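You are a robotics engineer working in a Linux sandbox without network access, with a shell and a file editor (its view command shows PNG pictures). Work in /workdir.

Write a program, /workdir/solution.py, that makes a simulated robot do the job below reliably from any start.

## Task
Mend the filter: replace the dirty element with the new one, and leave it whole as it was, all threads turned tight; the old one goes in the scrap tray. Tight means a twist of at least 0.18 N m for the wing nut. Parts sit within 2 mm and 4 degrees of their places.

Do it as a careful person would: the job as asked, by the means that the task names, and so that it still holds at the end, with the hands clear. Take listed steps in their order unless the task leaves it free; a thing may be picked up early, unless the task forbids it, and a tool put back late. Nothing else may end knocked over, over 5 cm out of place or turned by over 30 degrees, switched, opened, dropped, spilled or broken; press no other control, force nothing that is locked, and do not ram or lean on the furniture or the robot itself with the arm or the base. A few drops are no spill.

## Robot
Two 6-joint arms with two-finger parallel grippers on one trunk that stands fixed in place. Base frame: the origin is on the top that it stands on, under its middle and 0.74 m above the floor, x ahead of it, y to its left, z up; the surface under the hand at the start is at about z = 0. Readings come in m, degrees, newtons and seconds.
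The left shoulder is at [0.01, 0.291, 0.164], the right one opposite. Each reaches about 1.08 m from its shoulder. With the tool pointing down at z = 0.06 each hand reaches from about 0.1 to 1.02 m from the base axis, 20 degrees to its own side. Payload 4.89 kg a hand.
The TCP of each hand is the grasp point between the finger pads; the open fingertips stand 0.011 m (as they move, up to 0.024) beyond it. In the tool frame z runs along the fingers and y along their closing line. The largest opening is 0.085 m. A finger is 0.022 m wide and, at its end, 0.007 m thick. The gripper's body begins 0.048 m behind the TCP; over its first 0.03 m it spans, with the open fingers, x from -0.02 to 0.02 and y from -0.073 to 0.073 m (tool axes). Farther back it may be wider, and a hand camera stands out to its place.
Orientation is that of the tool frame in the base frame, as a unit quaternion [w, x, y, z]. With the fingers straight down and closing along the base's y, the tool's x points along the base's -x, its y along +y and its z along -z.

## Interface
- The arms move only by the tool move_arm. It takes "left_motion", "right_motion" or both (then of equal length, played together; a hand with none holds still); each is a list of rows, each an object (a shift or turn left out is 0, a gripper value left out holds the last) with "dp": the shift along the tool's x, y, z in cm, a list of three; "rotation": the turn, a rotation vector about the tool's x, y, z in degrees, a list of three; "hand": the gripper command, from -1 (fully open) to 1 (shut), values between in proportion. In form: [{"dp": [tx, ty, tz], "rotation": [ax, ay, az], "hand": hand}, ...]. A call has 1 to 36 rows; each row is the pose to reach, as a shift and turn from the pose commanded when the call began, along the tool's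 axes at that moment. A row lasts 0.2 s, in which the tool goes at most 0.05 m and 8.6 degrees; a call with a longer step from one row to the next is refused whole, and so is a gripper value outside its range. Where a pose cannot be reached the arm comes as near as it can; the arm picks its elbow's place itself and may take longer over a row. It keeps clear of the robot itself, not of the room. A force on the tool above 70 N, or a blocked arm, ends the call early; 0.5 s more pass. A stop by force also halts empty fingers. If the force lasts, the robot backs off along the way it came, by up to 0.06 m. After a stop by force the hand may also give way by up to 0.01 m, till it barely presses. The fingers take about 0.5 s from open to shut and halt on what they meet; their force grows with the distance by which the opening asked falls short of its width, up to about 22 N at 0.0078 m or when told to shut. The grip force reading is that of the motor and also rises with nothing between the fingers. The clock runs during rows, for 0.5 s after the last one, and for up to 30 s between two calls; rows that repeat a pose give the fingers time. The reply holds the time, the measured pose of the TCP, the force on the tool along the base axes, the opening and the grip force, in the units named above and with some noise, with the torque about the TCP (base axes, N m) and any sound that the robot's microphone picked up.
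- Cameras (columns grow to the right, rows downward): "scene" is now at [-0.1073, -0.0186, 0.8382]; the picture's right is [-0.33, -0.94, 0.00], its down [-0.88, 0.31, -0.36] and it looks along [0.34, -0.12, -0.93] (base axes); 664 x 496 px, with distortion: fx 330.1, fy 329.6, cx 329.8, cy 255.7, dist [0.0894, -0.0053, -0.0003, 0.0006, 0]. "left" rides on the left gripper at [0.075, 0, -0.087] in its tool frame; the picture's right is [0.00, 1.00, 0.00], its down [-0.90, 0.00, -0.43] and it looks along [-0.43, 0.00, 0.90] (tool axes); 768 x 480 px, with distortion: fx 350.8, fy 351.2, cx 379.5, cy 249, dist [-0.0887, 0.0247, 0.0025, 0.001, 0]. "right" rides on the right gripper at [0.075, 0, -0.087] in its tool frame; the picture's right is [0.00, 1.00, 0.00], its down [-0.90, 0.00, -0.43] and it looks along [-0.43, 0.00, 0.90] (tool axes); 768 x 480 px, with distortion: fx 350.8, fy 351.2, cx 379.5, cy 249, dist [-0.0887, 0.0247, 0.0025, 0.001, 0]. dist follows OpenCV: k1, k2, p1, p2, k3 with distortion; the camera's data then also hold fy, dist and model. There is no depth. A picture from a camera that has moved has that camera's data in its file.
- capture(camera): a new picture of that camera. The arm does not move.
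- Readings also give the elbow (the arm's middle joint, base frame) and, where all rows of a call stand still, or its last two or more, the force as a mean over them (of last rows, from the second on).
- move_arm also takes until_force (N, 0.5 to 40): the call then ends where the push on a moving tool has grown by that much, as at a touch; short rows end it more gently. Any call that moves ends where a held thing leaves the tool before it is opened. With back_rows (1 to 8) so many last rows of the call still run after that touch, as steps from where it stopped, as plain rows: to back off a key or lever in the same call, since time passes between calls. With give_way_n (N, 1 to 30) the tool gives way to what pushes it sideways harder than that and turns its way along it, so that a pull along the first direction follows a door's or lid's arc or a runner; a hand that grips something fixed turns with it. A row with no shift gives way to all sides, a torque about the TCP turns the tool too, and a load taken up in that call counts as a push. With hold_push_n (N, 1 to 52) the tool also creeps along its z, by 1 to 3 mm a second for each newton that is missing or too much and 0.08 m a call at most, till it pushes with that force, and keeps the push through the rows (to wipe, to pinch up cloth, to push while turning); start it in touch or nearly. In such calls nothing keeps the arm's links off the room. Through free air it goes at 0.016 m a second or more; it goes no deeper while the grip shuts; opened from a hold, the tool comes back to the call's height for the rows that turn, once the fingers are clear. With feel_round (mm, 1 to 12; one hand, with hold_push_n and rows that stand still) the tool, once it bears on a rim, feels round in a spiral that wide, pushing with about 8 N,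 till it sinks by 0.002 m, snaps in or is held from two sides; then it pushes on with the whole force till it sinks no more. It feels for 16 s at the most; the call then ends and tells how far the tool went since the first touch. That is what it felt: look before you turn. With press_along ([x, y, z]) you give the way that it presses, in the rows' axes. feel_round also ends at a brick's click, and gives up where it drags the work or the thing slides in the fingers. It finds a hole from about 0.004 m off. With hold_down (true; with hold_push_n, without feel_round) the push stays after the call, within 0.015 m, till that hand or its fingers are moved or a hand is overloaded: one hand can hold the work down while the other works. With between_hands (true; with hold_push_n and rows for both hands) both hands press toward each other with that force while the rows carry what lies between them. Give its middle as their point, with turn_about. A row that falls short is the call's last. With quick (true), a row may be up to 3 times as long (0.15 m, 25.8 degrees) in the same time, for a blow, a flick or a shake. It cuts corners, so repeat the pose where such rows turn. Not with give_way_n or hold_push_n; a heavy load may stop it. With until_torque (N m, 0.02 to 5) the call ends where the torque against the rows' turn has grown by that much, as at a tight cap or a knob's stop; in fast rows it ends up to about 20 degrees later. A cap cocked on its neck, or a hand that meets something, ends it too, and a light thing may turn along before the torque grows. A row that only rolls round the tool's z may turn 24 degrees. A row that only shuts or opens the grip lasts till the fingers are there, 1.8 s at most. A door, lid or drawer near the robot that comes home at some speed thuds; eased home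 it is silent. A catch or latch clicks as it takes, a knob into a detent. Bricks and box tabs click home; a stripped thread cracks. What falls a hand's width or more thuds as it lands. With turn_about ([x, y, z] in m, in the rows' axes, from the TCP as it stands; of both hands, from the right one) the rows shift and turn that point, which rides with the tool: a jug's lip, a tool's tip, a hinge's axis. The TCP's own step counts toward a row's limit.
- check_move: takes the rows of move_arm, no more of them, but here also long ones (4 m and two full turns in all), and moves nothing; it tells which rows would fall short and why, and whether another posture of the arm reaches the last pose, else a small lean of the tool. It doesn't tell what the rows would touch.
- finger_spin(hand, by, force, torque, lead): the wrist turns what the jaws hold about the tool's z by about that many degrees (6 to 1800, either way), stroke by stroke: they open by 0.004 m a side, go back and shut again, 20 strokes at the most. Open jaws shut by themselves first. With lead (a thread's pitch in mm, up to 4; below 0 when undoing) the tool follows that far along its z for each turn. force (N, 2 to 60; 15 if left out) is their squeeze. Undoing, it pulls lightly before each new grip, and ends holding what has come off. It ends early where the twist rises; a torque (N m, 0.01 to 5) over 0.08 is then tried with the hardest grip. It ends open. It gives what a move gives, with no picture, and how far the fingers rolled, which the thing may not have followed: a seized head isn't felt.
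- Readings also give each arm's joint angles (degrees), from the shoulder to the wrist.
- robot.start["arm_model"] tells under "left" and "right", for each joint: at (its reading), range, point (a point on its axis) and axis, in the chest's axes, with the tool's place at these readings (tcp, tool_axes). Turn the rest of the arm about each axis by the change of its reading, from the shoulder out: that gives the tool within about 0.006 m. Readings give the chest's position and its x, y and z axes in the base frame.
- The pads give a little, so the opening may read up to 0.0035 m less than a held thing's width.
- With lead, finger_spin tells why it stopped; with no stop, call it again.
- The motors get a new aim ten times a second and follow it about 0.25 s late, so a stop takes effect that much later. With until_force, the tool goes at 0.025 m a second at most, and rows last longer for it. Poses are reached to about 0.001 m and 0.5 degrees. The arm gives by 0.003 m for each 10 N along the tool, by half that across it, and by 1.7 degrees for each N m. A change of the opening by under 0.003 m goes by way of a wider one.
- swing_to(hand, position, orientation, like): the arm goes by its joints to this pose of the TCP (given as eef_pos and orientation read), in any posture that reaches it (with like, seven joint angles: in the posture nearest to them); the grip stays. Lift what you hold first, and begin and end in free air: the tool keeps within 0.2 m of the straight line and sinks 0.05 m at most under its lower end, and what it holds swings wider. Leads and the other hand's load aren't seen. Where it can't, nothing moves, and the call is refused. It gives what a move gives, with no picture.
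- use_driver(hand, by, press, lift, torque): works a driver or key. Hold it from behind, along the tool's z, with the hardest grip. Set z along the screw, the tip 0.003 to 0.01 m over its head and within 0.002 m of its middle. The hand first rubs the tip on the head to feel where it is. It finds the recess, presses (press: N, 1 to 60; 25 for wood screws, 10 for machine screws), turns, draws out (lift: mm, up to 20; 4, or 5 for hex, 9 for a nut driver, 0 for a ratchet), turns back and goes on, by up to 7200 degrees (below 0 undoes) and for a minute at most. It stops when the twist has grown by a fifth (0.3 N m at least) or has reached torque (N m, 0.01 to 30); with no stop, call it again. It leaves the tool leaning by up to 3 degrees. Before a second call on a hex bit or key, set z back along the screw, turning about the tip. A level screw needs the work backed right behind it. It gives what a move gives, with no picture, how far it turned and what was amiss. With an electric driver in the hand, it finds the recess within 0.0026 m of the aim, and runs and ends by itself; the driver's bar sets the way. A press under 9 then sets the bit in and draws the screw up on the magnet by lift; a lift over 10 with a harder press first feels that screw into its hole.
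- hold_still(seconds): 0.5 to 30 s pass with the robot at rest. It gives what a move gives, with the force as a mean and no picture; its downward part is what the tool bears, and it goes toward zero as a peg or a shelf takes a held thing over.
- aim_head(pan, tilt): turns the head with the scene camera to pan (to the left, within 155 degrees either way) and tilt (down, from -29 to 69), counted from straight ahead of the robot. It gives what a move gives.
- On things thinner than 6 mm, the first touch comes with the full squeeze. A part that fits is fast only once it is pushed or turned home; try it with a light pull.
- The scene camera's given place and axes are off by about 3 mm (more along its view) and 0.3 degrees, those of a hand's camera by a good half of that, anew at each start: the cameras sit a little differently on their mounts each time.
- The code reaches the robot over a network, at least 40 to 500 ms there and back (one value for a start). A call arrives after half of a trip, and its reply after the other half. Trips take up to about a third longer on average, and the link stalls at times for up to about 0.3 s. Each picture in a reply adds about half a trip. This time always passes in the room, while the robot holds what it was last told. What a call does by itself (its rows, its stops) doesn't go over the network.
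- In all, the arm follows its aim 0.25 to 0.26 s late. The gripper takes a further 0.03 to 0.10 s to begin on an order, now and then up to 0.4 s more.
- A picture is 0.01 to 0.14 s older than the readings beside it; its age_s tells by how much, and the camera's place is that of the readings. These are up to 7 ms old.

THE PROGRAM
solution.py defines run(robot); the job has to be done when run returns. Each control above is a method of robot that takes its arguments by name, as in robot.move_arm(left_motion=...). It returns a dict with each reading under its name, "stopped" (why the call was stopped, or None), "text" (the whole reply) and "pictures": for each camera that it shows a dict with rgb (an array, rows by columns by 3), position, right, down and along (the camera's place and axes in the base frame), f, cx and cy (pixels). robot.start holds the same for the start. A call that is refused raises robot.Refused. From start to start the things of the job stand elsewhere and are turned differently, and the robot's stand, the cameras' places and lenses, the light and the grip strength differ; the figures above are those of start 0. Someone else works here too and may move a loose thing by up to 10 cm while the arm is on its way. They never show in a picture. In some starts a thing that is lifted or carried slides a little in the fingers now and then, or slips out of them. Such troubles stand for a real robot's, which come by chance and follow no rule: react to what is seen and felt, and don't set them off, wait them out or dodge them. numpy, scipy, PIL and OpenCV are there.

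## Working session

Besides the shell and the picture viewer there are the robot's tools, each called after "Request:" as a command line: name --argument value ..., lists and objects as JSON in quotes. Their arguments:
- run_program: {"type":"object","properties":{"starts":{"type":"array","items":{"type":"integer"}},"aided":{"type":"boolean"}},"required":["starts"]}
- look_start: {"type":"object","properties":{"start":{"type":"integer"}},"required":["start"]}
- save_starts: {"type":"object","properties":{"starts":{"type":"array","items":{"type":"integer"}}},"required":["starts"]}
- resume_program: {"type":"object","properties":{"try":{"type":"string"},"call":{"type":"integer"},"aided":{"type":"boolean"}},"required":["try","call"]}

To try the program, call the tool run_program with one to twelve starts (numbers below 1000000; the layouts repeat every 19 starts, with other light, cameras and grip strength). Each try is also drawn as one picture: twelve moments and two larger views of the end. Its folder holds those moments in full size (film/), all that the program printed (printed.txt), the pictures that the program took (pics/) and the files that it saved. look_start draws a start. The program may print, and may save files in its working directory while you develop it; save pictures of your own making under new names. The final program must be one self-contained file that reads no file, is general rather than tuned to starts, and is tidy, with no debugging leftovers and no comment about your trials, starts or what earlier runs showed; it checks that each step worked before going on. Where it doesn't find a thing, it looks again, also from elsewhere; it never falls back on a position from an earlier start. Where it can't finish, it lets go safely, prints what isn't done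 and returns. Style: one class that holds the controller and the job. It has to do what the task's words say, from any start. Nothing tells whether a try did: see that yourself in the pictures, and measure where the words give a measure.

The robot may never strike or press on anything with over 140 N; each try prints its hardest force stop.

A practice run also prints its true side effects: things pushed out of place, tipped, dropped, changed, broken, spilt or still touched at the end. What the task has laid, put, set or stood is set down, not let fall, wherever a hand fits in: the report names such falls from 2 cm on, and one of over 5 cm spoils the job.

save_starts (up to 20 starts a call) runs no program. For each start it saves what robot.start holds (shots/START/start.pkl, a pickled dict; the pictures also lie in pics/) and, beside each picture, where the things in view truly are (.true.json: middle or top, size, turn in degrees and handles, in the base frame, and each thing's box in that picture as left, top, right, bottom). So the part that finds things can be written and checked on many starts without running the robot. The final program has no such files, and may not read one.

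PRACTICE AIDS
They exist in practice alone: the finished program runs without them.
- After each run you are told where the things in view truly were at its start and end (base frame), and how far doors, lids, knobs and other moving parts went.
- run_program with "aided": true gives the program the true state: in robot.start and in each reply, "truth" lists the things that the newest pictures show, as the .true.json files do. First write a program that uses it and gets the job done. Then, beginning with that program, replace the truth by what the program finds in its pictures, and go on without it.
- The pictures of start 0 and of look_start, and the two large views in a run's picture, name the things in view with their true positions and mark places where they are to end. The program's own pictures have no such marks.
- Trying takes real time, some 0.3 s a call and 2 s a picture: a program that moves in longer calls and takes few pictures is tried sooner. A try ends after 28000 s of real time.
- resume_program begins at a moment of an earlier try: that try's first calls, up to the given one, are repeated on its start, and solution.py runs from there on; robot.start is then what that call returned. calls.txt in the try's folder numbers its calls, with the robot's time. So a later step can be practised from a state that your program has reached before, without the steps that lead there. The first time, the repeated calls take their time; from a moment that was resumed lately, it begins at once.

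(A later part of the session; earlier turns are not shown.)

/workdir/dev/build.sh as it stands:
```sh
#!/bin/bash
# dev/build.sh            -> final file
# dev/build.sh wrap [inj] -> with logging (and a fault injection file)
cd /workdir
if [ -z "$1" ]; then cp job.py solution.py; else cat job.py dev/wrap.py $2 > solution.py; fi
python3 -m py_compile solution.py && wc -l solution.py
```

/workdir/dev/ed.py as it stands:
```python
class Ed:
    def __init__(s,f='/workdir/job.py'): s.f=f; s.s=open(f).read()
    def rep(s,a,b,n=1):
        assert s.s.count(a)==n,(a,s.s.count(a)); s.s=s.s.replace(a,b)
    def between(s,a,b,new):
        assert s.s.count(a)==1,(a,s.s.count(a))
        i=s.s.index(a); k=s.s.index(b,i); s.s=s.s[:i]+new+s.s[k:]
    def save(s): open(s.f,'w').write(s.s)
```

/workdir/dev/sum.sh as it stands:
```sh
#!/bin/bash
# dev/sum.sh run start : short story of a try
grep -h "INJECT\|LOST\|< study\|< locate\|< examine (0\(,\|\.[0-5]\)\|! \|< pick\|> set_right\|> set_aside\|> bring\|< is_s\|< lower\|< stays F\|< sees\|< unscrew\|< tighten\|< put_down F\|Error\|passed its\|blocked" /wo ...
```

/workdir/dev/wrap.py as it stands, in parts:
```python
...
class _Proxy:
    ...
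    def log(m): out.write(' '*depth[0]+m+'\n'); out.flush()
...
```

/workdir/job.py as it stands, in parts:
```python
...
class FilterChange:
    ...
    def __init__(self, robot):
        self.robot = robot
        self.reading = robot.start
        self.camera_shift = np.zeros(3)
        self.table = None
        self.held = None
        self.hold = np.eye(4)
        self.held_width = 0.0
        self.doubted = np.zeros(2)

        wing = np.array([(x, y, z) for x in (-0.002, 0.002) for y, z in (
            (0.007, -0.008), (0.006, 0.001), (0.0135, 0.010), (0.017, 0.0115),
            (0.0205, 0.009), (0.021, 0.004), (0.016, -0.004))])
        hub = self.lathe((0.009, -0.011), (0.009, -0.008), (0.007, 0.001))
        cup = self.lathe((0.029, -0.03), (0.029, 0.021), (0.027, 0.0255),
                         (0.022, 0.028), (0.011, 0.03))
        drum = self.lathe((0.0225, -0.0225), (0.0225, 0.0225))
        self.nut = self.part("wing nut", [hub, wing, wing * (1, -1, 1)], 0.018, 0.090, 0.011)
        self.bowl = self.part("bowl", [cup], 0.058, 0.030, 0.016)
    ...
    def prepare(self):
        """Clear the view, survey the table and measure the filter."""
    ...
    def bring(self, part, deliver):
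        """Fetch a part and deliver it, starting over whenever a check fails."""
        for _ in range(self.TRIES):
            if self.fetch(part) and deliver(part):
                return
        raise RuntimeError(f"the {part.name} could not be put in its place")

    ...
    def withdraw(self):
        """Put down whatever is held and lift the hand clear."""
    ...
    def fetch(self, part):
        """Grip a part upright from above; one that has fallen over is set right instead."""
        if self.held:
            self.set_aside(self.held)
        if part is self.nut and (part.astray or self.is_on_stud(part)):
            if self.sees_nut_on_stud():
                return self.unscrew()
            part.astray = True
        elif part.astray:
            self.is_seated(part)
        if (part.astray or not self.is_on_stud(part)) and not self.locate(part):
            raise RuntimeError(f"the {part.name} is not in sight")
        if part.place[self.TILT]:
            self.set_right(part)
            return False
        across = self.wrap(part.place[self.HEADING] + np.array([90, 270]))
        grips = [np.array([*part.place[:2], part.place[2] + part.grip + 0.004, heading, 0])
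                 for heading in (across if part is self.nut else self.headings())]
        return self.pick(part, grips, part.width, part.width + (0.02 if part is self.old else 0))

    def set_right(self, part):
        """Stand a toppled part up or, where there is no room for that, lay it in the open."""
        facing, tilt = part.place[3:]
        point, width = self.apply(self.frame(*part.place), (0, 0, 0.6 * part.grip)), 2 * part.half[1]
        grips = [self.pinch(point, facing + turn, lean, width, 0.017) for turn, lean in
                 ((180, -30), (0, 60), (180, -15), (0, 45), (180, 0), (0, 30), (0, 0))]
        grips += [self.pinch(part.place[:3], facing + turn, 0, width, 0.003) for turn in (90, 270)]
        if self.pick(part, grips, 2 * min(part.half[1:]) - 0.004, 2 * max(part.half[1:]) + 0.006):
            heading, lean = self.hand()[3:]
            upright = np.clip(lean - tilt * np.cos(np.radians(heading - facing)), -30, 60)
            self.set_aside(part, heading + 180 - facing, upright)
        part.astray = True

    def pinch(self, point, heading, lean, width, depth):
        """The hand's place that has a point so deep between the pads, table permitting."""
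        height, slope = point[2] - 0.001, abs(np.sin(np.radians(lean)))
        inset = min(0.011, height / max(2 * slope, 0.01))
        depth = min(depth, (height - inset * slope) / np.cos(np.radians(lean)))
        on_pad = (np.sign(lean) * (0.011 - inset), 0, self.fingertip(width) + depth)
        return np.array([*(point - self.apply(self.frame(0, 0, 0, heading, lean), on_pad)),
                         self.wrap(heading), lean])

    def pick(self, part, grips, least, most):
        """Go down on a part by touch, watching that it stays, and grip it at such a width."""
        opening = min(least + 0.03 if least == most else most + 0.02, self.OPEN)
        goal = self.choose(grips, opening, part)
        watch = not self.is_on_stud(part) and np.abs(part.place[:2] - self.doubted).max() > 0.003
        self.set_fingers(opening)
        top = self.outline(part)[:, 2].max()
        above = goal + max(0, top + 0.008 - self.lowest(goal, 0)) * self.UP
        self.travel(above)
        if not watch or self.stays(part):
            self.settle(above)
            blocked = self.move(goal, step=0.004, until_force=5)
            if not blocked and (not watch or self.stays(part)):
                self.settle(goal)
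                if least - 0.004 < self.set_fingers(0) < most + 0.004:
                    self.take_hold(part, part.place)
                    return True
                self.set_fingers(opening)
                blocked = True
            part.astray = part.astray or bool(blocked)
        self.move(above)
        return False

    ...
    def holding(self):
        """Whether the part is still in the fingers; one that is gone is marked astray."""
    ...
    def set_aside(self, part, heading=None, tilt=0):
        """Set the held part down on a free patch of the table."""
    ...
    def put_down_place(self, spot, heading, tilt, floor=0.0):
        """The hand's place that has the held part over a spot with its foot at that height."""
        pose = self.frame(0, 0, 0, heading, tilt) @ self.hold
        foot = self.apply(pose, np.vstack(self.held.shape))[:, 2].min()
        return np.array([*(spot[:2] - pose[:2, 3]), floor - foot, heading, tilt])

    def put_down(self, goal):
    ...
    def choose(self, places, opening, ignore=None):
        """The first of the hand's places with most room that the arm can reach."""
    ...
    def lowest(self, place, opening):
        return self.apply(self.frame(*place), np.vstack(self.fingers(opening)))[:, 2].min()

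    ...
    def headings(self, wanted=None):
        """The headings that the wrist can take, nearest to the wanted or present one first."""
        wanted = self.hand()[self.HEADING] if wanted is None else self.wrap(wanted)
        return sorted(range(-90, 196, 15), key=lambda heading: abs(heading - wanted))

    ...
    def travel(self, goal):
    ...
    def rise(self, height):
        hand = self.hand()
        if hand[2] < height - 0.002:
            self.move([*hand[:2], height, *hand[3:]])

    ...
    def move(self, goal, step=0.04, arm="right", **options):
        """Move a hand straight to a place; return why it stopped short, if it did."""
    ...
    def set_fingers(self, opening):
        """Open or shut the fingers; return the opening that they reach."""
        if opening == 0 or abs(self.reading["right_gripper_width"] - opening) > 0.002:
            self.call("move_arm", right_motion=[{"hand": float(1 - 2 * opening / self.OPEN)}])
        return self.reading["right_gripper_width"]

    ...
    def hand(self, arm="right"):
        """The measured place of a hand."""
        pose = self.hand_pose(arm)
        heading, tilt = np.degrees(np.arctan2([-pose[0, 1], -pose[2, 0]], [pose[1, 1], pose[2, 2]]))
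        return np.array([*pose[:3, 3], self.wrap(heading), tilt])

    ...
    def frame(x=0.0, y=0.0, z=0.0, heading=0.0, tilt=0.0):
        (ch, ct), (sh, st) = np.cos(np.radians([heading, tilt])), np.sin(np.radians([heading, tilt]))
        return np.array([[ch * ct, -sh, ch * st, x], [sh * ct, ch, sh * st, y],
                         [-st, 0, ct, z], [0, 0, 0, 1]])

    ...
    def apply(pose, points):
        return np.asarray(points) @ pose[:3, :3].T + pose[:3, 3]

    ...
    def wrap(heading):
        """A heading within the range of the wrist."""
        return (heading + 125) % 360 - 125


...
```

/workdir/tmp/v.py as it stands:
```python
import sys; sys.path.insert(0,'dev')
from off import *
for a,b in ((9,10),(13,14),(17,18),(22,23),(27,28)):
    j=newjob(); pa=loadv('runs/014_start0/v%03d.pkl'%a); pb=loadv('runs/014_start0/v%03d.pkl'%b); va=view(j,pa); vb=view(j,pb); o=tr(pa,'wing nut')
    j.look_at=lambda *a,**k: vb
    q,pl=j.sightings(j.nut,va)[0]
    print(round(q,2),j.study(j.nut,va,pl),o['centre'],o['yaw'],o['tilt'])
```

View /workdir/tmp/a.png

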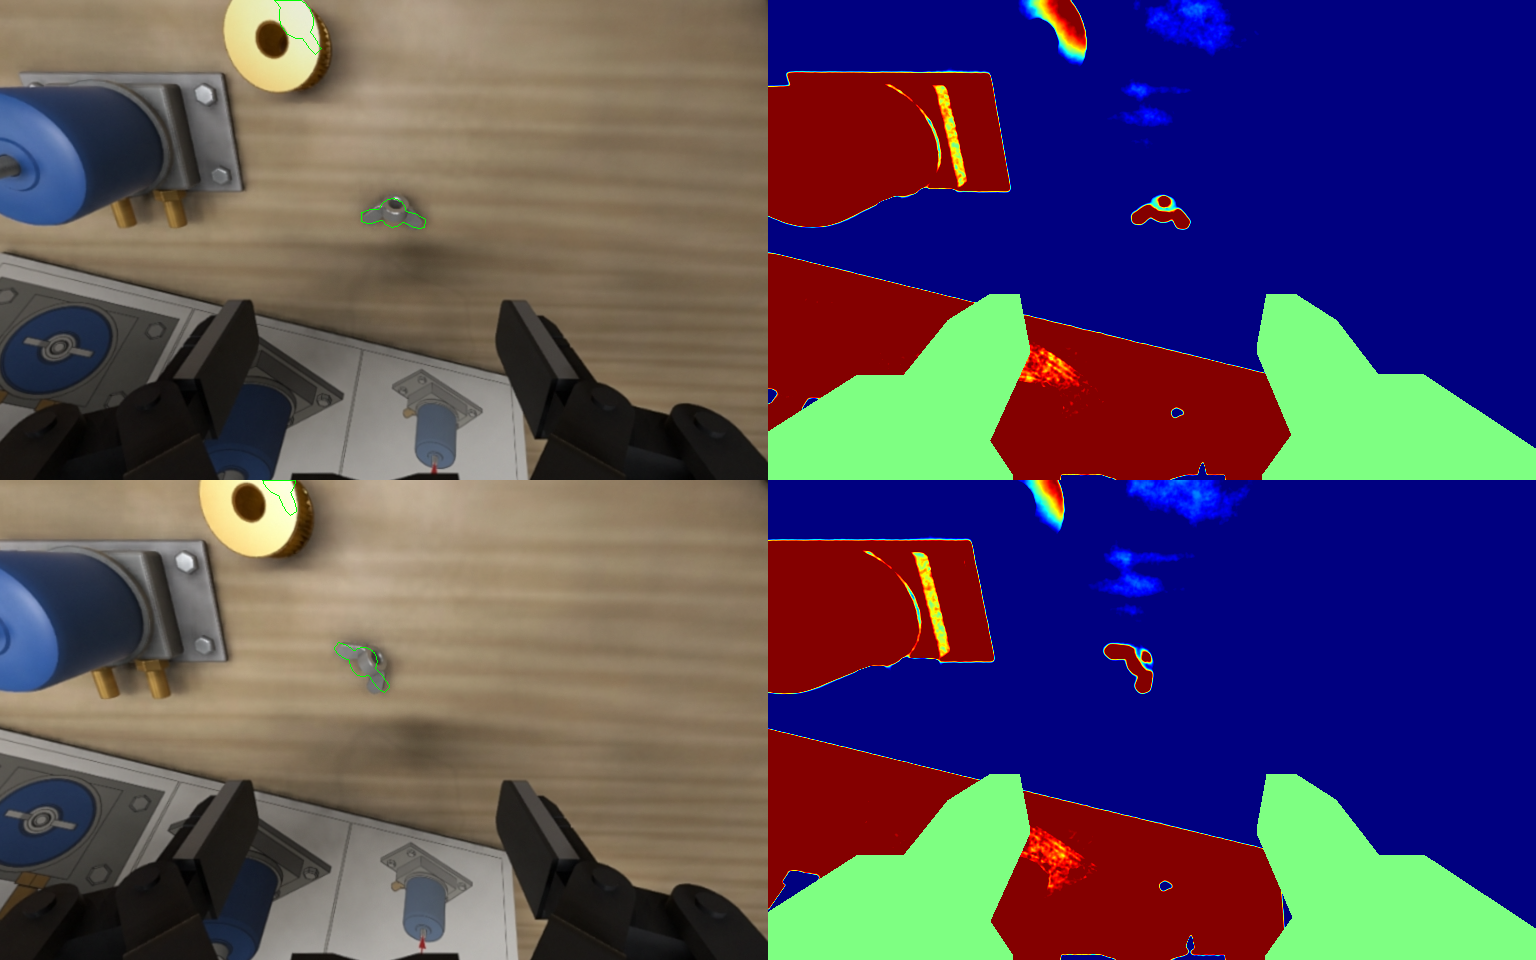

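```bash
cd /workdir && cat > tmp/p.py <<'E'
import sys; sys.path.insert(0,'dev')
from ed import Ed
e=Ed()
e.rep('''            others += [self.base, self.bowl]
''','''            others += [self.base, self.bowl, self.new]
''')
e.save()
E
python3 tmp/p.py; python3 tmp/v.py; sed -i "s/^SEED=.*/SEED=1; COUNT=2; MARGIN=0.03; WHO=['wing nut','bowl']/" dev/inj_topple.py; dev/build.sh wrap dev/inj_topple.py
```

```text
0.7 (np.float64(0.7259306907653809), array([  0.23  ,   0.0539,   0.0115, 154.0882, 180.    ])) [0.231, 0.054, 0.011] 71.0 180
0.68 (np.float64(0.7303587198257446), array([  0.23  ,   0.054 ,   0.0115, -27.0377, 180.    ])) [0.231, 0.054, 0.011] 71.0 180
0.68 (np.float64(0.7377598285675049), array([  0.2296,   0.0532,   0.0115, -26.756 , 180.    ])) [0.231, 0.054, 0.011] 71.0 180
0.82 (np.float64(0.8946340084075928), array([  0.2366,   0.1624,   0.007 ,  -6.4574, 117.    ])) [0.236, 0.161, 0.007] 84.0 117
0.71 (np.float64(0.8970942497253418), array([  0.2228,   0.1524,   0.007 , -50.1967, 117.    ])) [0.222, 0.152, 0.007] 40.0 117
1063 solution.py
```

Request:
run_program --starts '[0,5,6,8]' --aided true

```text
start 0: the program ran to its end; ended at 250 s after 146 calls; force stops 0; side effects: none; picture: runs/015_start0/film.png
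truly, at the start (base frame, m): new element middle [0.136, 0.101, 0.023], turned 9.0 degrees; filter bowl middle [0.185, 0.0, 0.06], turned -90.0 degrees; wing nut middle [0.185, 0.0, 0.101], turned -90.0 degrees; scrap tray top [0.109, -0.164, 0.004], turned -56.0 degrees; leaflet middle [0.42, 0.047, 0.133], turned -107.0 degrees
truly, at the end (base frame, m): new element middle [0.136, 0.101, 0.023], turned 9.0 degrees; filter bowl middle [0.185, 0.0, 0.06], turned -90.0 degrees; wing nut middle [0.234, 0.046, 0.007], turned 98.0 degrees; scrap tray top [0.109, -0.164, 0.004], turned -56.0 degrees; leaflet middle [0.42, 0.047, 0.133], turned -107.0 degrees
inj wing nut; Stopped: the hand has no room to reach in. Not done: take the wing nut off, take the bowl off, scrap the old element, fit the new element, fit the bowl, tighten the wing nut, check the result.
{'LOST:wing nut': 2, 'study:wing nut': 2} pics 15

start 5: the program ran to its end; ended at 216 s after 129 calls; force stops 0; side effects: none; picture: runs/015_start5/film.png
truly, at the start (base frame, m): new element middle [0.324, 0.066, 0.023], turned 80.0 degrees; filter bowl middle [0.185, 0.1, 0.06], turned -90.0 degrees; wing nut middle [0.185, 0.1, 0.101], turned -90.0 degrees; scrap tray top [0.176, -0.089, 0.004], turned -95.0 degrees; leaflet middle [0.518, 0.017, 0.133], turned -78.0 degrees
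truly, at the end (base frame, m): new element middle [0.324, 0.066, 0.023], turned 80.0 degrees; filter bowl middle [0.185, 0.1, 0.06], turned -90.0 degrees; wing nut middle [0.169, 0.181, 0.011], turned 172.0 degrees; scrap tray top [0.176, -0.089, 0.004], turned -95.0 degrees
inj wing nut; Stopped: the hand has no room to reach in. Not done: take the wing nut off, take the bowl off, scrap the old element, fit the new element, fit the bowl, tighten the wing nut, check the result.
{'LOST:wing nut': 1, 'study:wing nut': 1} pics 10

start 6: the program ran to its end; ended at 852 s after 515 calls; force stops 0; side effects: none; picture: runs/015_start6/film.png
truly, at the start (base frame, m): new element middle [0.202, 0.126, 0.023], turned 100.0 degrees; filter bowl middle [0.185, 0.0, 0.06], turned -90.0 degrees; wing nut middle [0.185, 0.0, 0.101], turned -90.0 degrees; scrap tray top [0.237, -0.127, 0.004], turned -64.0 degrees; leaflet middle [0.481, 0.027, 0.133], turned -76.0 degrees
truly, at the end (base frame, m): filter bowl middle [0.185, 0.0, 0.06], turned -158.0 degrees; wing nut middle [0.185, 0.0, 0.101], turned -93.0 degrees; dirty element middle [0.232, -0.124, 0.027], turned 106.0 degrees; scrap tray top [0.237, -0.127, 0.004], turned -64.0 degrees; scrap tray middle [0.237, -0.127, 0.013], turned -64.0 degrees; leaflet middle [0.481, 0.027, 0.133], turned -76.0 degrees
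inj wing nut; inj bowl; The filter is mended.
{'LOST:wing nut': 1, 'study:wing nut': 1, 'LOST:bowl': 1, 'is_seated:bowl': 2, 'study:bowl': 2, 'stays:wing nut': 1, 'pick:wing nut': 1} pics 44

start 8: the program ran to its end; ended at 228 s after 157 calls; force stops 0; side effects: none; picture: runs/015_start8/film.png
truly, at the start (base frame, m): new element middle [0.208, 0.178, 0.023], turned 62.0 degrees; filter bowl middle [0.185, 0.0, 0.06], turned -90.0 degrees; wing nut middle [0.185, 0.0, 0.101], turned -90.0 degrees; scrap tray top [0.139, -0.153, 0.004], turned -101.0 degrees; leaflet middle [0.42, -0.086, 0.133], turned -83.0 degrees
truly, at the end (base frame, m): new element middle [0.208, 0.178, 0.023], turned 62.0 degrees; filter bowl middle [0.185, 0.0, 0.06], turned -90.0 degrees; wing nut middle [0.319, 0.21, 0.011], turned -101.0 degrees; scrap tray top [0.139, -0.153, 0.004], turned -101.0 degrees; leaflet middle [0.42, -0.086, 0.133], turned -83.0 degrees
inj wing nut; Stopped: the hand has no room to reach in. Not done: take the wing nut off, take the bowl off, scrap the old element, fit the new element, fit the bowl, tighten the wing nut, check the result.
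{'LOST:wing nut': 1, 'study:wing nut': 1} pics 12
```

```bash
cd /workdir && for s in 0 5 8; do echo == $s; awk '/INJECT/{f=1} f' runs/015_start$s/log.txt | grep -v "^ *fit \|best_heading\|sees_nut\|examine" | cut -c1-170 | tail -$([ $s = 0 ] && echo 42 || echo 14); done
```

```text
== 0
    . #126 move t222.5 [0.2534 0.0474 0.0524 23 -0] w0.0683 f0 F[0.0, 0.2, -0.2] Tz-0.02   
    > stays wing nut
     PIC 11 right new[0.136, 0.101, 0.023] y9 t0; filter[0.185, 0.0, 0.06] y-90 t0; wing[0.259, 0.051, 0.007] y111 t117; dirty[0.185, 0.0, 0.059] y-90 t0; scrap[0.109, -0
    < stays True
    . #128 move t224.3 [0.2532 0.0504 0.0525 22 0] w0.0683 f0 F[0.3, -0.5, -0.3] Tz-0.02   
    . #129 move t225.5 [0.2533 0.0496 0.0510 22 -0] w0.0683 f0 F[-0.9, -0.5, -0.9] Tz0.03   
    . #130 move t228.2 [0.2529 0.0501 0.0219 22 0] w0.0683 f0 F[0.6, 0.1, -0.1] Tz-0.04 {'until_force': 5}  
    > stays wing nut
     PIC 12 right new[0.136, 0.101, 0.023] y9 t0; filter[0.185, 0.0, 0.06] y-90 t0; wing[0.259, 0.051, 0.007] y111 t117; dirty[0.185, 0.0, 0.059] y-90 t0; scrap[0.109, -0
    < stays True
    . #132 move t230.5 [0.2530 0.0502 0.0224 22 0] w0.0417 f22 F[-0.7, -1.1, 2.2] Tz0.03   
   < pick True
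   > set_aside wing nut 359.7 60
    . #133 move t232.6 [0.2533 0.0498 0.1676 22 0] w0.0000 f16 F[0.2, 0.0, 0.8] Tz0.02  stopped in row 5 (right hand): the held thing left the tool; the commanded pose is
    LOST wing nut
   < set_aside False
  < set_right None
 < fetch False cpu2.6
 > fetch wing nut
   . #134 move t234.2 [0.2533 0.0499 0.1675 22 0] w0.0853 f0 F[-0.3, -0.4, -0.6] Tz0.02   
   . #136 move t236.0 [0.2468 0.0156 0.1456 15 -0] w0.0853 f0 F[-0.2, 0.3, -0.5] Tz-0.03   
   PIC 13 right new[0.136, 0.101, 0.023] y9 t0; filter[0.185, 0.0, 0.06] y-90 t0; wing[0.234, 0.046, 0.007] y98 t117; scrap[0.109, -0.164, 0.013] y-56 t0;
  > locate wing nut
    . #139 move t238.4 [0.2538 0.0508 0.1447 -0 -0] w0.0853 f0 F[-0.3, -0.5, 0.4] Tz0.00   
    PIC 14 right new[0.136, 0.101, 0.023] y9 t0; filter[0.185, 0.0, 0.06] y-90 t0; wing[0.234, 0.046, 0.007] y98 t117; scrap[0.109, -0.164, 0.013] y-56 t0;
    > study wing nut <obj> [0.2353 0.0481 0.0112 -14 0]
     . check right hand would fall short: row 8, 9, 10, 11, 12 (row 8: joint 6 at its end (1 is at the shoulder); short by 0.002 m and 58.0 degrees; another posture of th
     . #143 move t243.1 [0.2453 0.0497 0.1441 87 -0] w0.0853 f0 F[-0.3, -0.6, 0.1] Tz0.00   
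     . #144 move t246.1 [0.2346 0.0477 0.1455 165 0] w0.0853 f0 F[-1.2, 0.8, 0.7] Tz0.00   
     PIC 15 right new[0.136, 0.101, 0.023] y9 t0; filter[0.185, 0.0, 0.06] y-90 t0; wing[0.234, 0.046, 0.007] y98 t117; scrap[0.109, -0.164, 0.013] y-56 t0;
    < study (0.9195,[0.2331 0.0465 0.0070 -176 117])
  < locate True cpu1.7 [0.2331 0.0465 0.0070 -176 117]
  > set_right wing nut
   > pick wing nut <9> 0.0185 0.048
    ! pick LookupError('the hand has no room to reach in')
   ! set_right LookupError('the hand has no room to reach in')
  ! fetch LookupError('the hand has no room to reach in')
 ! bring LookupError('the hand has no room to reach in')
> withdraw 
 . #146 move t250.2 [0.2343 0.0467 0.3985 165 0] w0.0853 f0 F[0.7, 0.2, 0.3] Tz-0.01   
< withdraw None
COUNTS {'LOST:wing nut': 2, 'study:wing nut': 2}
== 5
     . check right hand would fall short: row 8, 9, 10, 11, 12 (row 8: joint 6 at its end (1 is at the shoulder); short by 0.001 m and 71.0 degrees; another posture of th
     . #126 move t208.7 [0.1694 0.1819 0.1445 86 -0] w0.0852 f0 F[0.2, 0.5, 0.0] Tz0.01   
     . #127 move t211.6 [0.1703 0.1822 0.1458 165 0] w0.0852 f0 F[0.2, 0.6, 0.9] Tz0.00   
     PIC 10 right new[0.324, 0.066, 0.023] y80 t0; filter[0.185, 0.1, 0.06] y-90 t0; wing[0.169, 0.181, 0.011] y172 t0; scrap[0.176, -0.089, 0.013] y-95 t0;
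    < study (0.8785,[0.1688 0.1820 0.0112 -98 0])
  < locate True cpu1.8 [0.1688 0.1820 0.0112 -98 0]
  > pick wing nut ([0.1688 0.1820 0.0262 -8 0],[0.1688 0.1820 0.0262 172 0]) 0.018 0.018
   ! pick LookupError('the hand has no room to reach in')
  ! fetch LookupError('the hand has no room to reach in')
 ! bring LookupError('the hand has no room to reach in')
> withdraw 
 . #129 move t215.6 [0.1711 0.1796 0.4004 165 0] w0.0852 f0 F[0.1, -0.6, 0.1] Tz0.00   
< withdraw None
COUNTS {'LOST:wing nut': 1, 'study:wing nut': 1}
== 8
 > set_aside wing nut
  . #150 move t215.2 [0.3205 0.2116 0.1706 165 -0] w0.0414 f34 F[-0.1, 0.3, -0.2] Tz-0.03   
  . #151 move t216.6 [0.3218 0.2087 0.0855 165 0] w0.0414 f34 F[0.4, 0.3, -0.1] Tz0.01   
  > put_down [0.3205 0.2099 0.0224 165 0]
   . #152 move t219.4 [0.3182 0.2102 0.0377 165 0] w0.0414 f34 F[-0.1, -0.6, -0.7] Tz-0.04 {'until_force': 4}  
   . #153 move t221.9 [0.3195 0.2098 0.0226 165 -0] w0.0414 f35 F[-0.1, 0.3, 0.7] Tz0.04 {'until_force': 3} stopped in row 10 (right hand): the force on the tool changed 
   . #154 move t222.9 [0.3194 0.2099 0.0225 165 -0] w0.0615 f0 F[0.2, -0.2, -0.4] Tz0.03   
   . #155 move t224.5 [0.3188 0.2082 0.1456 165 -0] w0.0615 f0 F[0.3, 0.0, 0.1] Tz0.03   
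  < put_down True
 < set_aside True cpu1.5
 . #156 move t225.5 [0.3193 0.2083 0.1455 165 -0] w0.0851 f0 F[0.5, -0.2, 0.9] Tz-0.02   
 . #157 move t227.7 [0.3153 0.2088 0.4015 165 -0] w0.0851 f0 F[-0.3, 0.3, -0.4] Tz-0.02   
< withdraw None cpu1.5
COUNTS {'LOST:wing nut': 1, 'study:wing nut': 1}
```

```bash
cd /workdir && for d in runs/010_start{0,3,9} runs/011_start{0,1,3,10,12,13,15}; do echo == $d; awk '/INJECT/{inj=1} /\. #/{prev=last; last=$0} /LOST /{print (inj?"INJ ":"NAT ") $0; print "    ", substr(prev,1,70); print "    ", substr(last,1,70); inj=0; want=1} want&&/PIC/{match($0,/filter\[[^;]*;/); a=substr($0,RSTART,RLENGTH); match($0,/wing\[[^;]*;/); print "      ->", a, substr($0,RSTART,RLENGTH); want=0}' $d/log.txt | tr -s ' ' | cut -c1-100; done; awk '/INJECT/{f=1} f' runs/015_start8/log.txt | grep -v "^ *fit \|best_heading\|sees_nut\|examine" | cut -c1-150 | tail -36 | head -22
```

```text
== runs/010_start0
NAT LOST bowl
 . #126 move t224.5 [0.1616 0.2005 0.1156 135 0] w0.0579 f22 F[-0.4, 
 . #127 move t227.2 [0.1618 0.2007 0.0837 135 -0] w0.0000 f12 F[0.0,
 -> filter[0.173, 0.214, 0.03] y-96 t0; wing[0.241, 0.14, 0.011] y-45 t0;
== runs/010_start3
NAT LOST wing nut
 . #109 move t191.0 [0.2347 0.0986 0.1409 130 0] w0.0041 f23 F[0.8, -
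 . #110 move t192.2 [0.2350 0.0988 0.1680 130 0] w0.0000 f20 F[-0.4, 
 -> filter[0.235, 0.1, 0.06] y-90 t0; wing[0.235, 0.1, 0.109] y-50 t0;
NAT LOST wing nut
 . #169 move t265.2 [0.2363 0.0986 0.1241 -50 0] w0.0182 f27 F[-1.0
 . #170 move t266.6 [0.2387 0.0990 0.1663 -50 0] w0.0000 f14 F[1.3, 
 -> filter[0.235, 0.1, 0.06] y-90 t0; wing[0.235, 0.1, 0.109] y-52 t0;
== runs/010_start9
NAT LOST wing nut
 . #99 move t155.2 [0.2409 0.1402 0.1018 135 -0] w0.0039 f24 F[-0.7, 
 . #100 move t158.4 [0.2390 0.1400 0.0530 135 -0] w0.0000 f22 F[-0.9
 -> filter[0.235, 0.0, 0.06] y-90 t0; wing[0.24, 0.14, 0.011] y-45 t0;
== runs/011_start0
NAT LOST wing nut
 . #100 move t182.2 [0.1841 0.0005 0.1429 130 0] w0.0000 f12 F[0.6, 
 . #101 move t183.3 [0.1838 0.0004 0.1559 130 -0] w0.0000 f17 F[-0.4,
 -> filter[0.185, 0.0, 0.06] y-90 t0; wing[0.185, 0.0, 0.109] y-50 t0;
INJ LOST wing nut
 . #119 move t212.2 [0.2403 0.1398 0.1014 135 0] w0.0039 f18 F[-0.2, 
 . #120 move t215.1 [0.2400 0.1405 0.0769 135 0] w0.0000 f18 F[-0.7,
 -> filter[0.185, 0.0, 0.06] y-90 t0; wing[0.241, 0.139, 0.011] y135 t0;
== runs/011_start1
INJ LOST wing nut
 . #93 move t146.9 [0.1810 0.2398 0.1666 135 0] w0.0040 f21 F[0.0, -0
 . #94 move t149.1 [0.1794 0.2405 0.1032 135 -0] w0.0000 f20 F[-0.4, 
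 -> filter[0.185, 0.1, 0.06] y-90 t0; wing[0.179, 0.239, 0.011] y-45 t0;
INJ LOST wing nut
 . #117 move t171.8 [0.1786 0.2409 0.0258 -45 -0] w0.0180 f24 F[-0.1
 . #118 move t174.4 [0.1785 0.2399 0.1690 -45 0] w0.0000 f18 F[0.1, -
 -> filter[0.185, 0.1, 0.06] y-90 t0; wing[0.18, 0.24, 0.011] y-45 t0;
INJ LOST bowl
 . #155 move t217.1 [0.1839 0.1002 0.1673 135 -0] w0.0577 f24 F[-1.2,
 . #157 move t219.9 [0.2712 0.0254 0.1683 135 0] w0.0000 f20 F[-0.1, 
 -> filter[0.188, 0.103, 0.075] y-88 t13; wing[0.182, 0.239, 0.011] y-46 t0;
INJ LOST bowl
 . #199 move t273.9 [0.2972 0.0016 0.1689 -90 0] w0.0575 f23 F[-0.8, 
 . #201 move t276.4 [0.3009 0.0008 0.1142 -90 -0] w0.0002 f20 F[-0.3,
 -> filter[0.071, 0.035, 0.03] y-101 t0; wing[0.182, 0.239, 0.011] y-46 t0;
== runs/011_start3
INJ LOST wing nut
 . #104 move t182.2 [0.2338 0.0991 0.1420 130 -0] w0.0040 f23 F[0.9,
 . #105 move t184.4 [0.2338 0.1007 0.1682 130 -0] w0.0000 f22 F[-0.6,
 -> filter[0.235, 0.1, 0.06] y-90 t0; wing[0.235, 0.1, 0.109] y-53 t0;
INJ LOST wing nut
 . #126 move t218.8 [0.2348 0.0994 0.1425 130 0] w0.0040 f23 F[-0.8,
 . #127 move t221.1 [0.2344 0.0998 0.1689 130 -0] w0.0000 f22 F[-0.2,
 -> filter[0.235, 0.1, 0.06] y-90 t0; wing[0.235, 0.1, 0.109] y-50 t0;
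NAT LOST wing nut
 . #140 move t243.3 [0.2373 0.1054 0.1450 64 -1] w0.0003 f20 F[-0.7,
 . #141 move t244.5 [0.2379 0.1036 0.1676 64 -1] w0.0003 f19 F[-0.1, 
 -> filter[0.235, 0.1, 0.06] y-90 t0; wing[0.235, 0.1, 0.109] y-58 t0;
INJ LOST wing nut
 . #154 move t261.6 [0.2346 0.1000 0.1686 130 0] w0.0039 f24 F[-0.1, 
 . #156 move t264.6 [0.1489 0.1720 0.1689 133 -0] w0.0000 f21 F[0.2, 
 -> filter[0.235, 0.1, 0.06] y-90 t0; wing[0.239, 0.215, 0.007] y-22 t117;
== runs/011_start10
INJ LOST wing nut
 . #99 move t166.6 [0.2349 0.1003 0.1683 130 0] w0.0040 f33 F[-0.2, -
 . #101 move t169.4 [0.2239 0.2052 0.1694 134 0] w0.0000 f30 F[0.1, -
 -> filter[0.235, 0.1, 0.06] y-90 t0; wing[0.235, 0.1, 0.109] y-50 t0;
NAT LOST bowl
 . #169 move t271.4 [0.2352 0.0977 0.1674 135 0] w0.0472 f0 F[-0.3, -
 . #170 hold t273.6 [0.2352 0.0976 0.1674 135 0] w0.0001 f30 F[-0.3, 
 -> filter[0.237, 0.102, 0.076] y-87 t11; wing[0.239, 0.24, 0.011] y135 t0;
INJ LOST bowl
 . #207 move t326.9 [0.3406 -0.0811 0.0502 195 -0] w0.0579 f37 F[-0.
 . #208 move t329.7 [0.3400 -0.0810 0.1672 195 -0] w0.0001 f30 F[-0.4
 -> filter[0.341, -0.081, 0.03] y-82 t0; wing[0.239, 0.24, 0.011] y135 t0;
== runs/011_start12
INJ LOST wing nut
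 . #97 move t154.2 [0.1990 0.1398 0.1674 135 -0] w0.0043 f37 F[0.1, -
 . #98 move t156.5 [0.2011 0.1402 0.1025 135 0] w0.0000 f32 F[-0.7, -
 -> filter[0.135, 0.0, 0.06] y-90 t0; wing[0.202, 0.14, 0.011] y-46 t0;
== runs/011_start13
INJ LOST wing nut
 . #106 move t161.1 [0.1845 0.1003 0.1671 130 0] w0.0039 f18 F[-0.2, 
 . #108 move t164.2 [0.3202 0.1586 0.1696 135 0] w0.0001 f18 F[0.1, 0
 -> filter[0.185, 0.1, 0.06] y-90 t0; wing[0.302, 0.151, 0.011] y-46 t0;
INJ LOST wing nut
 . #133 move t188.4 [0.3003 0.1503 0.1691 -45 0] w0.0180 f21 F[0.0, 0
 . #135 move t190.7 [0.3209 0.1601 0.1683 -45 -0] w0.0000 f16 F[0.3, 
 -> filter[0.185, 0.1, 0.06] y-90 t0; wing[0.287, 0.139, 0.007] y-47 t117;
== runs/011_start15
NAT LOST wing nut
 . #102 move t154.7 [0.2345 0.0996 0.1414 130 -0] w0.0038 f31 F[0.7,
 . #103 move t155.6 [0.2344 0.1014 0.1692 130 -0] w0.0000 f26 F[0.2, 
 -> filter[0.235, 0.1, 0.06] y-90 t0; wing[0.235, 0.1, 0.109] y-51 t0;
INJ LOST old element
 . #156 move t231.2 [0.2337 0.1011 0.0765 135 -0] w0.0449 f33 F[0.2,
 . #158 move t233.9 [0.2315 0.1007 0.1680 135 -0] w0.0002 f25 F[0.0
 -> filter[0.121, 0.199, 0.03] y-90 t0; wing[0.24, 0.238, 0.011] y135 t0;
    . #138 move t199.9 [0.2686 0.0112 0.1450 165 0] w0.0683 f0 F[0.0, -0.1, 0.5] Tz0.00   
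    . #139 move t201.3 [0.2642 0.0083 0.0541 170 -0] w0.0683 f0 F[-0.5, 0.0, 0.3] Tz0.01   
    > stays wing nut
     PIC 11 right new[0.208, 0.178, 0.023] y62 t0; filter[0.185, 0.0, 0.06] y-90 t0; wing[0.263, 0.01, 0.011] y-97 t180; scrap[0.139, -0.153, 0.013] y
    < stays True
    . #141 move t202.5 [0.2622 0.0084 0.0553 170 -0] w0.0683 f0 F[0.0, 1.1, 0.0] Tz-0.04   
    . #142 move t203.5 [0.2633 0.0101 0.0538 170 -0] w0.0683 f0 F[-0.7, 0.0, 0.4] Tz0.03   
    . #143 move t205.9 [0.2610 0.0095 0.0222 169 0] w0.0683 f0 F[1.6, 0.2, -0.5] Tz-0.01 {'until_force': 5}  
    > stays wing nut
     PIC 12 right new[0.208, 0.178, 0.023] y62 t0; filter[0.185, 0.0, 0.06] y-90 t0; wing[0.263, 0.01, 0.011] y-97 t180; scrap[0.139, -0.153, 0.013] y
    < stays True
    . #145 move t207.0 [0.2636 0.0092 0.0212 170 -0] w0.0683 f0 F[-0.8, -0.6, -0.5] Tz0.00   
    . #146 move t208.0 [0.2637 0.0096 0.0222 170 -0] w0.0683 f0 F[1.0, 0.1, -0.5] Tz-0.01   
    . #147 move t209.5 [0.2637 0.0096 0.0224 170 -0] w0.0414 f35 F[0.8, -0.4, 0.4] Tz0.01   
   < pick True
   > set_aside wing nut 360.1 60
    . #148 move t211.1 [0.2661 0.0074 0.1663 170 -0] w0.0414 f34 F[0.5, -0.5, 0.7] Tz0.02   
    ! set_aside LookupError('the hand has no room to reach in')
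   ! set_right LookupError('the hand has no room to reach in')
  ! fetch LookupError('the hand has no room to reach in')
 ! bring LookupError('the hand has no room to reach in')
> withdraw 
```

```bash
cd /workdir && cat > tmp/p.py <<'E'
import sys; sys.path.insert(0,'dev')
from ed import Ed
e=Ed()
e.rep('''        self.doubted = np.zeros(2)
''','''        self.doubted = np.zeros(2)
        self.missed = []
''')
e.between('''        if part.place[self.TILT]:
            self.set_right(part)''','''    def pinch(''','''        across = self.wrap(part.place[self.HEADING] + np.array([90, 270]))
        grips = [np.array([*part.place[:2], part.place[2] + part.grip + 0.004, heading, 0])
                 for heading in (across if part is self.nut else self.headings())]
        if not part.place[self.TILT]:
            with suppress(LookupError):
                return self.pick(part, grips, part.width, part.width + 0.02 * (part is self.old))
        self.set_right(part)
        return False

    def set_right(self, part):
        """Stand a toppled part up or, where there is no room for that, lay it in the open."""
        facing, tilt = part.place[3:]
        point, width = self.apply(self.frame(*part.place), (0, 0, 0.6 * part.grip)), 2 * part.half[1]
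        most = 2 * max(part.half) + 0.006
        try:
            held = self.pick(part, [self.pinch(point, facing + turn, lean, width, 0.017) for turn, lean in (
                (180, -30), (0, 60), (180, -15), (0, 45), (180, 0), (0, 30), (0, 0))], width - 0.004, most)
        except LookupError:
            tilt = 0
            held = self.pick(part, [self.pinch(part.place[:3], facing + turn, lean, width, 0.004)
                                    for lean in (0, -20, 20) for turn in range(90, 450, 30)],
                             part.width - 0.008, most)
        if held:
            heading, lean = self.hand()[3:]
            upright = np.clip(lean - tilt * np.cos(np.radians(heading - facing)), -30, 60)
            self.set_aside(part, heading + 180 - facing, upright)
        part.astray = True

''')
e.rep('''        goal = self.choose(grips, opening, part)
''','''        goal = self.choose([grip for grip in grips if not any(
            np.allclose(grip, miss, atol=(0.003, 0.003, 0.003, 8, 5)) for miss in self.missed)], opening, part)
''')
e.rep('''            part.astray = part.astray or bool(blocked)
''','''            if blocked:
                part.astray = True
                self.missed.append(goal)
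''')
e.rep('''        pose = self.frame(0, 0, 0, heading, tilt) @ self.hold
        foot = self.apply(pose, np.vstack(self.held.shape))[:, 2].min()
''','''        pose = self.frame(0, 0, 0, heading, tilt) @ self.hold
        foot = min(self.apply(pose, np.vstack(self.held.shape))[:, 2].min(),
                   self.lowest((0, 0, 0, heading, tilt), self.held_width))
''')
e.save()
E
python3 tmp/p.py
cat > dev/inj_loop.py <<'E'


def inject(job,px,log):
    rng=np.random.default_rng(int(abs(px.start['right_eef_pos'][0])*1e4)+SEED)
    def drop(part):
        job.rise(job.CRUISE); spots=[]
        for _ in range(200):
            a=rng.uniform(0,2*np.pi); xy=job.base.place[:2]+rng.uniform(*RADIUS)*np.array([np.cos(a),np.sin(a)])
            t=rng.uniform(*TILT); h=rng.uniform(-80,180); off=(job.frame(0,0,0,h,t)@job.hold)[:2,3]
            spots.append(np.array([*(xy-off),rng.uniform(*ZS),h,t]))
        g=job.choose(spots[:40],0.085); job.travel(g)
        if job.holding():
            log('INJECT drop %s'%part.name)
            job.set_fingers(0.085); job.move(g+(0.19-g[2])*job.UP); job.set_fingers(0); job.move([*g[:2],0.19,g[3],0]); job.holding()
        return True
    def run():
        job.prepare(); job.bring(job.nut,job.set_aside)
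        if WHO!='nut': job.bring(job.bowl,job.set_aside)
        part=getattr(job,WHO); fetch=job.fetch; n=[0]
        def fetch2(p): n[0]+=1; return fetch(p)
        job.fetch=fetch2
        try:
            job.bring(part,drop)
            for k in range(COUNT):
                n[0]=0; job.missed=[]
                job.bring(part,drop if k<COUNT-1 else job.set_aside); print(n[0],end=' '); log('RECOVERED after %d'%n[0])
        except (RuntimeError,LookupError) as e: print('FAIL',e)
        job.withdraw()
    job.run=run
SEED=0; COUNT=5; WHO='nut'; RADIUS=(0.01,0.07); TILT=(0,25); ZS=(0.15,0.17)
E
sed -i 's/INJECT\\|/INJECT\\|RECOVERED\\|/' dev/sum.sh; dev/build.sh wrap dev/inj_loop.py
```

```text
1083 solution.py
```

Request:
run_program --starts '[0,5,8,11]' --aided true

```text
start 0: the program ran to its end; ended at 338 s after 202 calls; force stops 0; side effects: none; picture: runs/016_start0/film.png
truly, at the start (base frame, m): new element middle [0.136, 0.101, 0.023], turned 9.0 degrees; filter bowl middle [0.185, 0.0, 0.06], turned -90.0 degrees; wing nut middle [0.185, 0.0, 0.101], turned -90.0 degrees; scrap tray top [0.109, -0.164, 0.004], turned -56.0 degrees; leaflet middle [0.42, 0.047, 0.133], turned -107.0 degrees
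truly, at the end (base frame, m): new element middle [0.136, 0.101, 0.023], turned 9.0 degrees; filter bowl middle [0.185, 0.0, 0.06], turned -90.0 degrees; wing nut middle [0.137, 0.027, 0.011], turned -52.0 degrees; scrap tray top [0.109, -0.164, 0.004], turned -56.0 degrees; leaflet middle [0.42, 0.047, 0.133], turned -107.0 degrees; scrap tray middle [0.109, -0.164, 0.013], turned -56.0 degrees
2 FAIL the hand has no room to reach in
{'LOST:wing nut': 3, 'study:wing nut': 3, 'put_down': 1} pics 23

start 5: the program ran to its end; ended at 748 s after 489 calls; force stops 0; side effects: of scrap is still touched; picture: runs/016_start5/film.png
truly, at the start (base frame, m): new element middle [0.324, 0.066, 0.023], turned 80.0 degrees; filter bowl middle [0.185, 0.1, 0.06], turned -90.0 degrees; wing nut middle [0.185, 0.1, 0.101], turned -90.0 degrees; scrap tray top [0.176, -0.089, 0.004], turned -95.0 degrees; leaflet middle [0.518, 0.017, 0.133], turned -78.0 degrees
truly, at the end (base frame, m): new element middle [0.324, 0.066, 0.023], turned 80.0 degrees; filter bowl middle [0.185, 0.1, 0.06], turned -90.0 degrees; wing nut middle [0.165, 0.243, 0.022], turned -123.0 degrees; scrap tray top [0.124, 0.282, 0.041], turned 112.0 degrees
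3 1 2 FAIL the wing nut is not in sight
{'LOST:wing nut': 4, 'study:wing nut': 12, 'stays:wing nut': 1, 'pick:wing nut': 1, 'locate:wing nut': 1} pics 71

start 8: the program ran to its end; ended at 259 s after 194 calls; force stops 0; side effects: none; picture: runs/016_start8/film.png
truly, at the start (base frame, m): new element middle [0.208, 0.178, 0.023], turned 62.0 degrees; filter bowl middle [0.185, 0.0, 0.06], turned -90.0 degrees; wing nut middle [0.185, 0.0, 0.101], turned -90.0 degrees; scrap tray top [0.139, -0.153, 0.004], turned -101.0 degrees; leaflet middle [0.42, -0.086, 0.133], turned -83.0 degrees
truly, at the end (base frame, m): new element middle [0.208, 0.178, 0.023], turned 62.0 degrees; filter bowl middle [0.185, 0.0, 0.06], turned -90.0 degrees; wing nut middle [0.199, 0.017, 0.101], turned 134.0 degrees; scrap tray top [0.139, -0.153, 0.004], turned -101.0 degrees; leaflet middle [0.42, -0.086, 0.133], turned -83.0 degrees
FAIL the wing nut is not in sight
{'LOST:wing nut': 1, 'locate:wing nut': 1} pics 24

start 11: the program ran to its end; ended at 628 s after 476 calls; force stops 0; side effects: none; picture: runs/016_start11/film.png
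truly, at the start (base frame, m): new element middle [0.268, 0.182, 0.023], turned -146.0 degrees; filter bowl middle [0.235, 0.05, 0.06], turned -90.0 degrees; wing nut middle [0.235, 0.05, 0.101], turned -90.0 degrees; scrap tray top [0.218, -0.092, 0.004], turned -70.0 degrees; leaflet middle [0.533, 0.157, 0.133], turned -91.0 degrees; scrap tray middle [0.218, -0.092, 0.013], turned -70.0 degrees
truly, at the end (base frame, m): new element middle [0.268, 0.182, 0.023], turned -146.0 degrees; filter bowl middle [0.235, 0.05, 0.06], turned -90.0 degrees; wing nut middle [0.167, -0.002, 0.009], turned -118.0 degrees; scrap tray top [0.218, -0.093, 0.004], turned -70.0 degrees; scrap tray middle [0.218, -0.093, 0.013], turned -70.0 degrees
6 FAIL the wing nut could not be put in its place
{'study:wing nut': 15, 'LOST:wing nut': 2, 'pick:wing nut': 11, 'stays:wing nut': 1} pics 64
```

```bash
cd /workdir && bash dev/sum.sh 016 5 | tail -42; grep "PIC" runs/016_start5/log.txt | grep -o "PIC [0-9]*\|scrap\[[^;]*;\|wing\[[^;]*;" | tr '\n' ' ' | sed 's/PIC/\nPIC/g' | awk '{k=$0; sub(/PIC [0-9]* /,"",k); if(k!=p) print; p=k}' | tail -20
```

```text
  > set_right wing nut
   < pick True
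   > set_aside wing nut 360.2 60
  < sees_nut_on_stud False
    < study (0.7575,[0.1626 0.2397 0.0112 2 0])
  < locate True cpu1.6 [0.1626 0.2397 0.0112 2 0]
  < pick True
 INJECT drop wing nut
 LOST wing nut
RECOVERED after 2
> bring wing nut drop
  < sees_nut_on_stud False
    < study (0.8608,[0.1387 0.0012 0.0070 124 117])
  < locate True cpu1.8 [0.1387 0.0012 0.0070 124 117]
  > set_right wing nut
    ! pick LookupError('the hand has no room to reach in')
    < stays False
   < pick False
  < sees_nut_on_stud False
    < study (0.8633,[0.1391 0.0014 0.0070 127 117])
  < locate True cpu1.7 [0.1391 0.0014 0.0070 127 117]
  > set_right wing nut
    ! pick LookupError('the hand has no room to reach in')
   < pick True
   > set_aside wing nut 240 -0.1883
  < sees_nut_on_stud False
    < study (0.8761,[0.1719 0.2143 0.0070 -81 117])
  < locate True cpu1.8 [0.1719 0.2143 0.0070 -81 117]
  > set_right wing nut
   < pick True
   > set_aside wing nut 360 60
  < sees_nut_on_stud False
    < study (0.4325,[0.1586 0.2561 0.0115 119 180])
   < examine (0.4325,[0.1586 0.2561 0.0115 119 180]) cpu1.8
    < study (0.4376,[0.1605 0.2492 0.0115 149 180])
   < examine (0.4376,[0.1605 0.2492 0.0115 149 180])
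    < study (0.3867,[0.1619 0.2484 0.0115 125 180])
   < examine (0.3867,[0.1619 0.2484 0.0115 125 180]) cpu1.6
  < locate False cpu6.0 [0.1698 0.2414 0.0112 270 0]
  ! fetch RuntimeError('the wing nut is not in sight')
 ! bring RuntimeError('the wing nut is not in sight')
COUNTS {'LOST:wing nut': 4, 'study:wing nut': 12, 'stays:wing nut': 1, 'pick:wing nut': 1, 'locate:wing nut': 
PIC 32 wing[0.213, 0.32, 0.007] y113 t117; scrap[0.176, -0.089, 0.013] y-95 t0; 
PIC 38 wing[0.163, 0.239, 0.011] y92 t0; scrap[0.176, -0.089, 0.013] y-95 t0; 
PIC 43 wing[0.14, 0.0, 0.007] y36 t117; scrap[0.176, -0.09, 0.013] y-94 t0; 
PIC 51 wing[0.173, 0.214, 0.007] y-173 t117; scrap[0.117, 0.284, 0.05] y105 t38; 
PIC 52 wing[0.173, 0.214, 0.007] y-173 t117; scrap[0.118, 0.283, 0.05] y105 t38; 
PIC 53 wing[0.173, 0.214, 0.007] y-173 t117; scrap[0.118, 0.283, 0.049] y105 t37; 
PIC 55 wing[0.173, 0.214, 0.007] y-173 t117; scrap[0.118, 0.282, 0.049] y105 t37; 
PIC 57 wing[0.162, 0.254, 0.022] y-117 t49; scrap[0.123, 0.286, 0.05] y113 t38; 
PIC 58 wing[0.162, 0.253, 0.022] y-118 t48; scrap[0.123, 0.286, 0.05] y113 t38; 
PIC 59 wing[0.162, 0.253, 0.022] y-118 t48; scrap[0.123, 0.285, 0.05] y113 t38; 
PIC 60 wing[0.163, 0.252, 0.022] y-118 t48; scrap[0.123, 0.284, 0.049] y113 t37; 
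PIC 61 wing[0.163, 0.251, 0.022] y-119 t47; scrap[0.124, 0.284, 0.049] y113 t37; 
PIC 62 wing[0.163, 0.25, 0.022] y-119 t47; scrap[0.124, 0.283, 0.049] y113 t37; 
PIC 63 wing[0.163, 0.248, 0.022] y-120 t46; 
PIC 64 wing[0.164, 0.247, 0.022] y-120 t46; scrap[0.125, 0.28, 0.048] y113 t36; 
PIC 65 wing[0.164, 0.246, 0.022] y-120 t46; scrap[0.125, 0.28, 0.048] y113 t36; 
PIC 66 wing[0.164, 0.246, 0.022] y-121 t45; scrap[0.125, 0.28, 0.048] y112 t36; 
PIC 67 wing[0.164, 0.245, 0.022] y-121 t45; scrap[0.125, 0.279, 0.048] y112 t35; 
PIC 68 wing[0.164, 0.244, 0.022] y-122 t45; 
PIC 69 wing[0.165, 0.243, 0.022] y-122 t44; 
```

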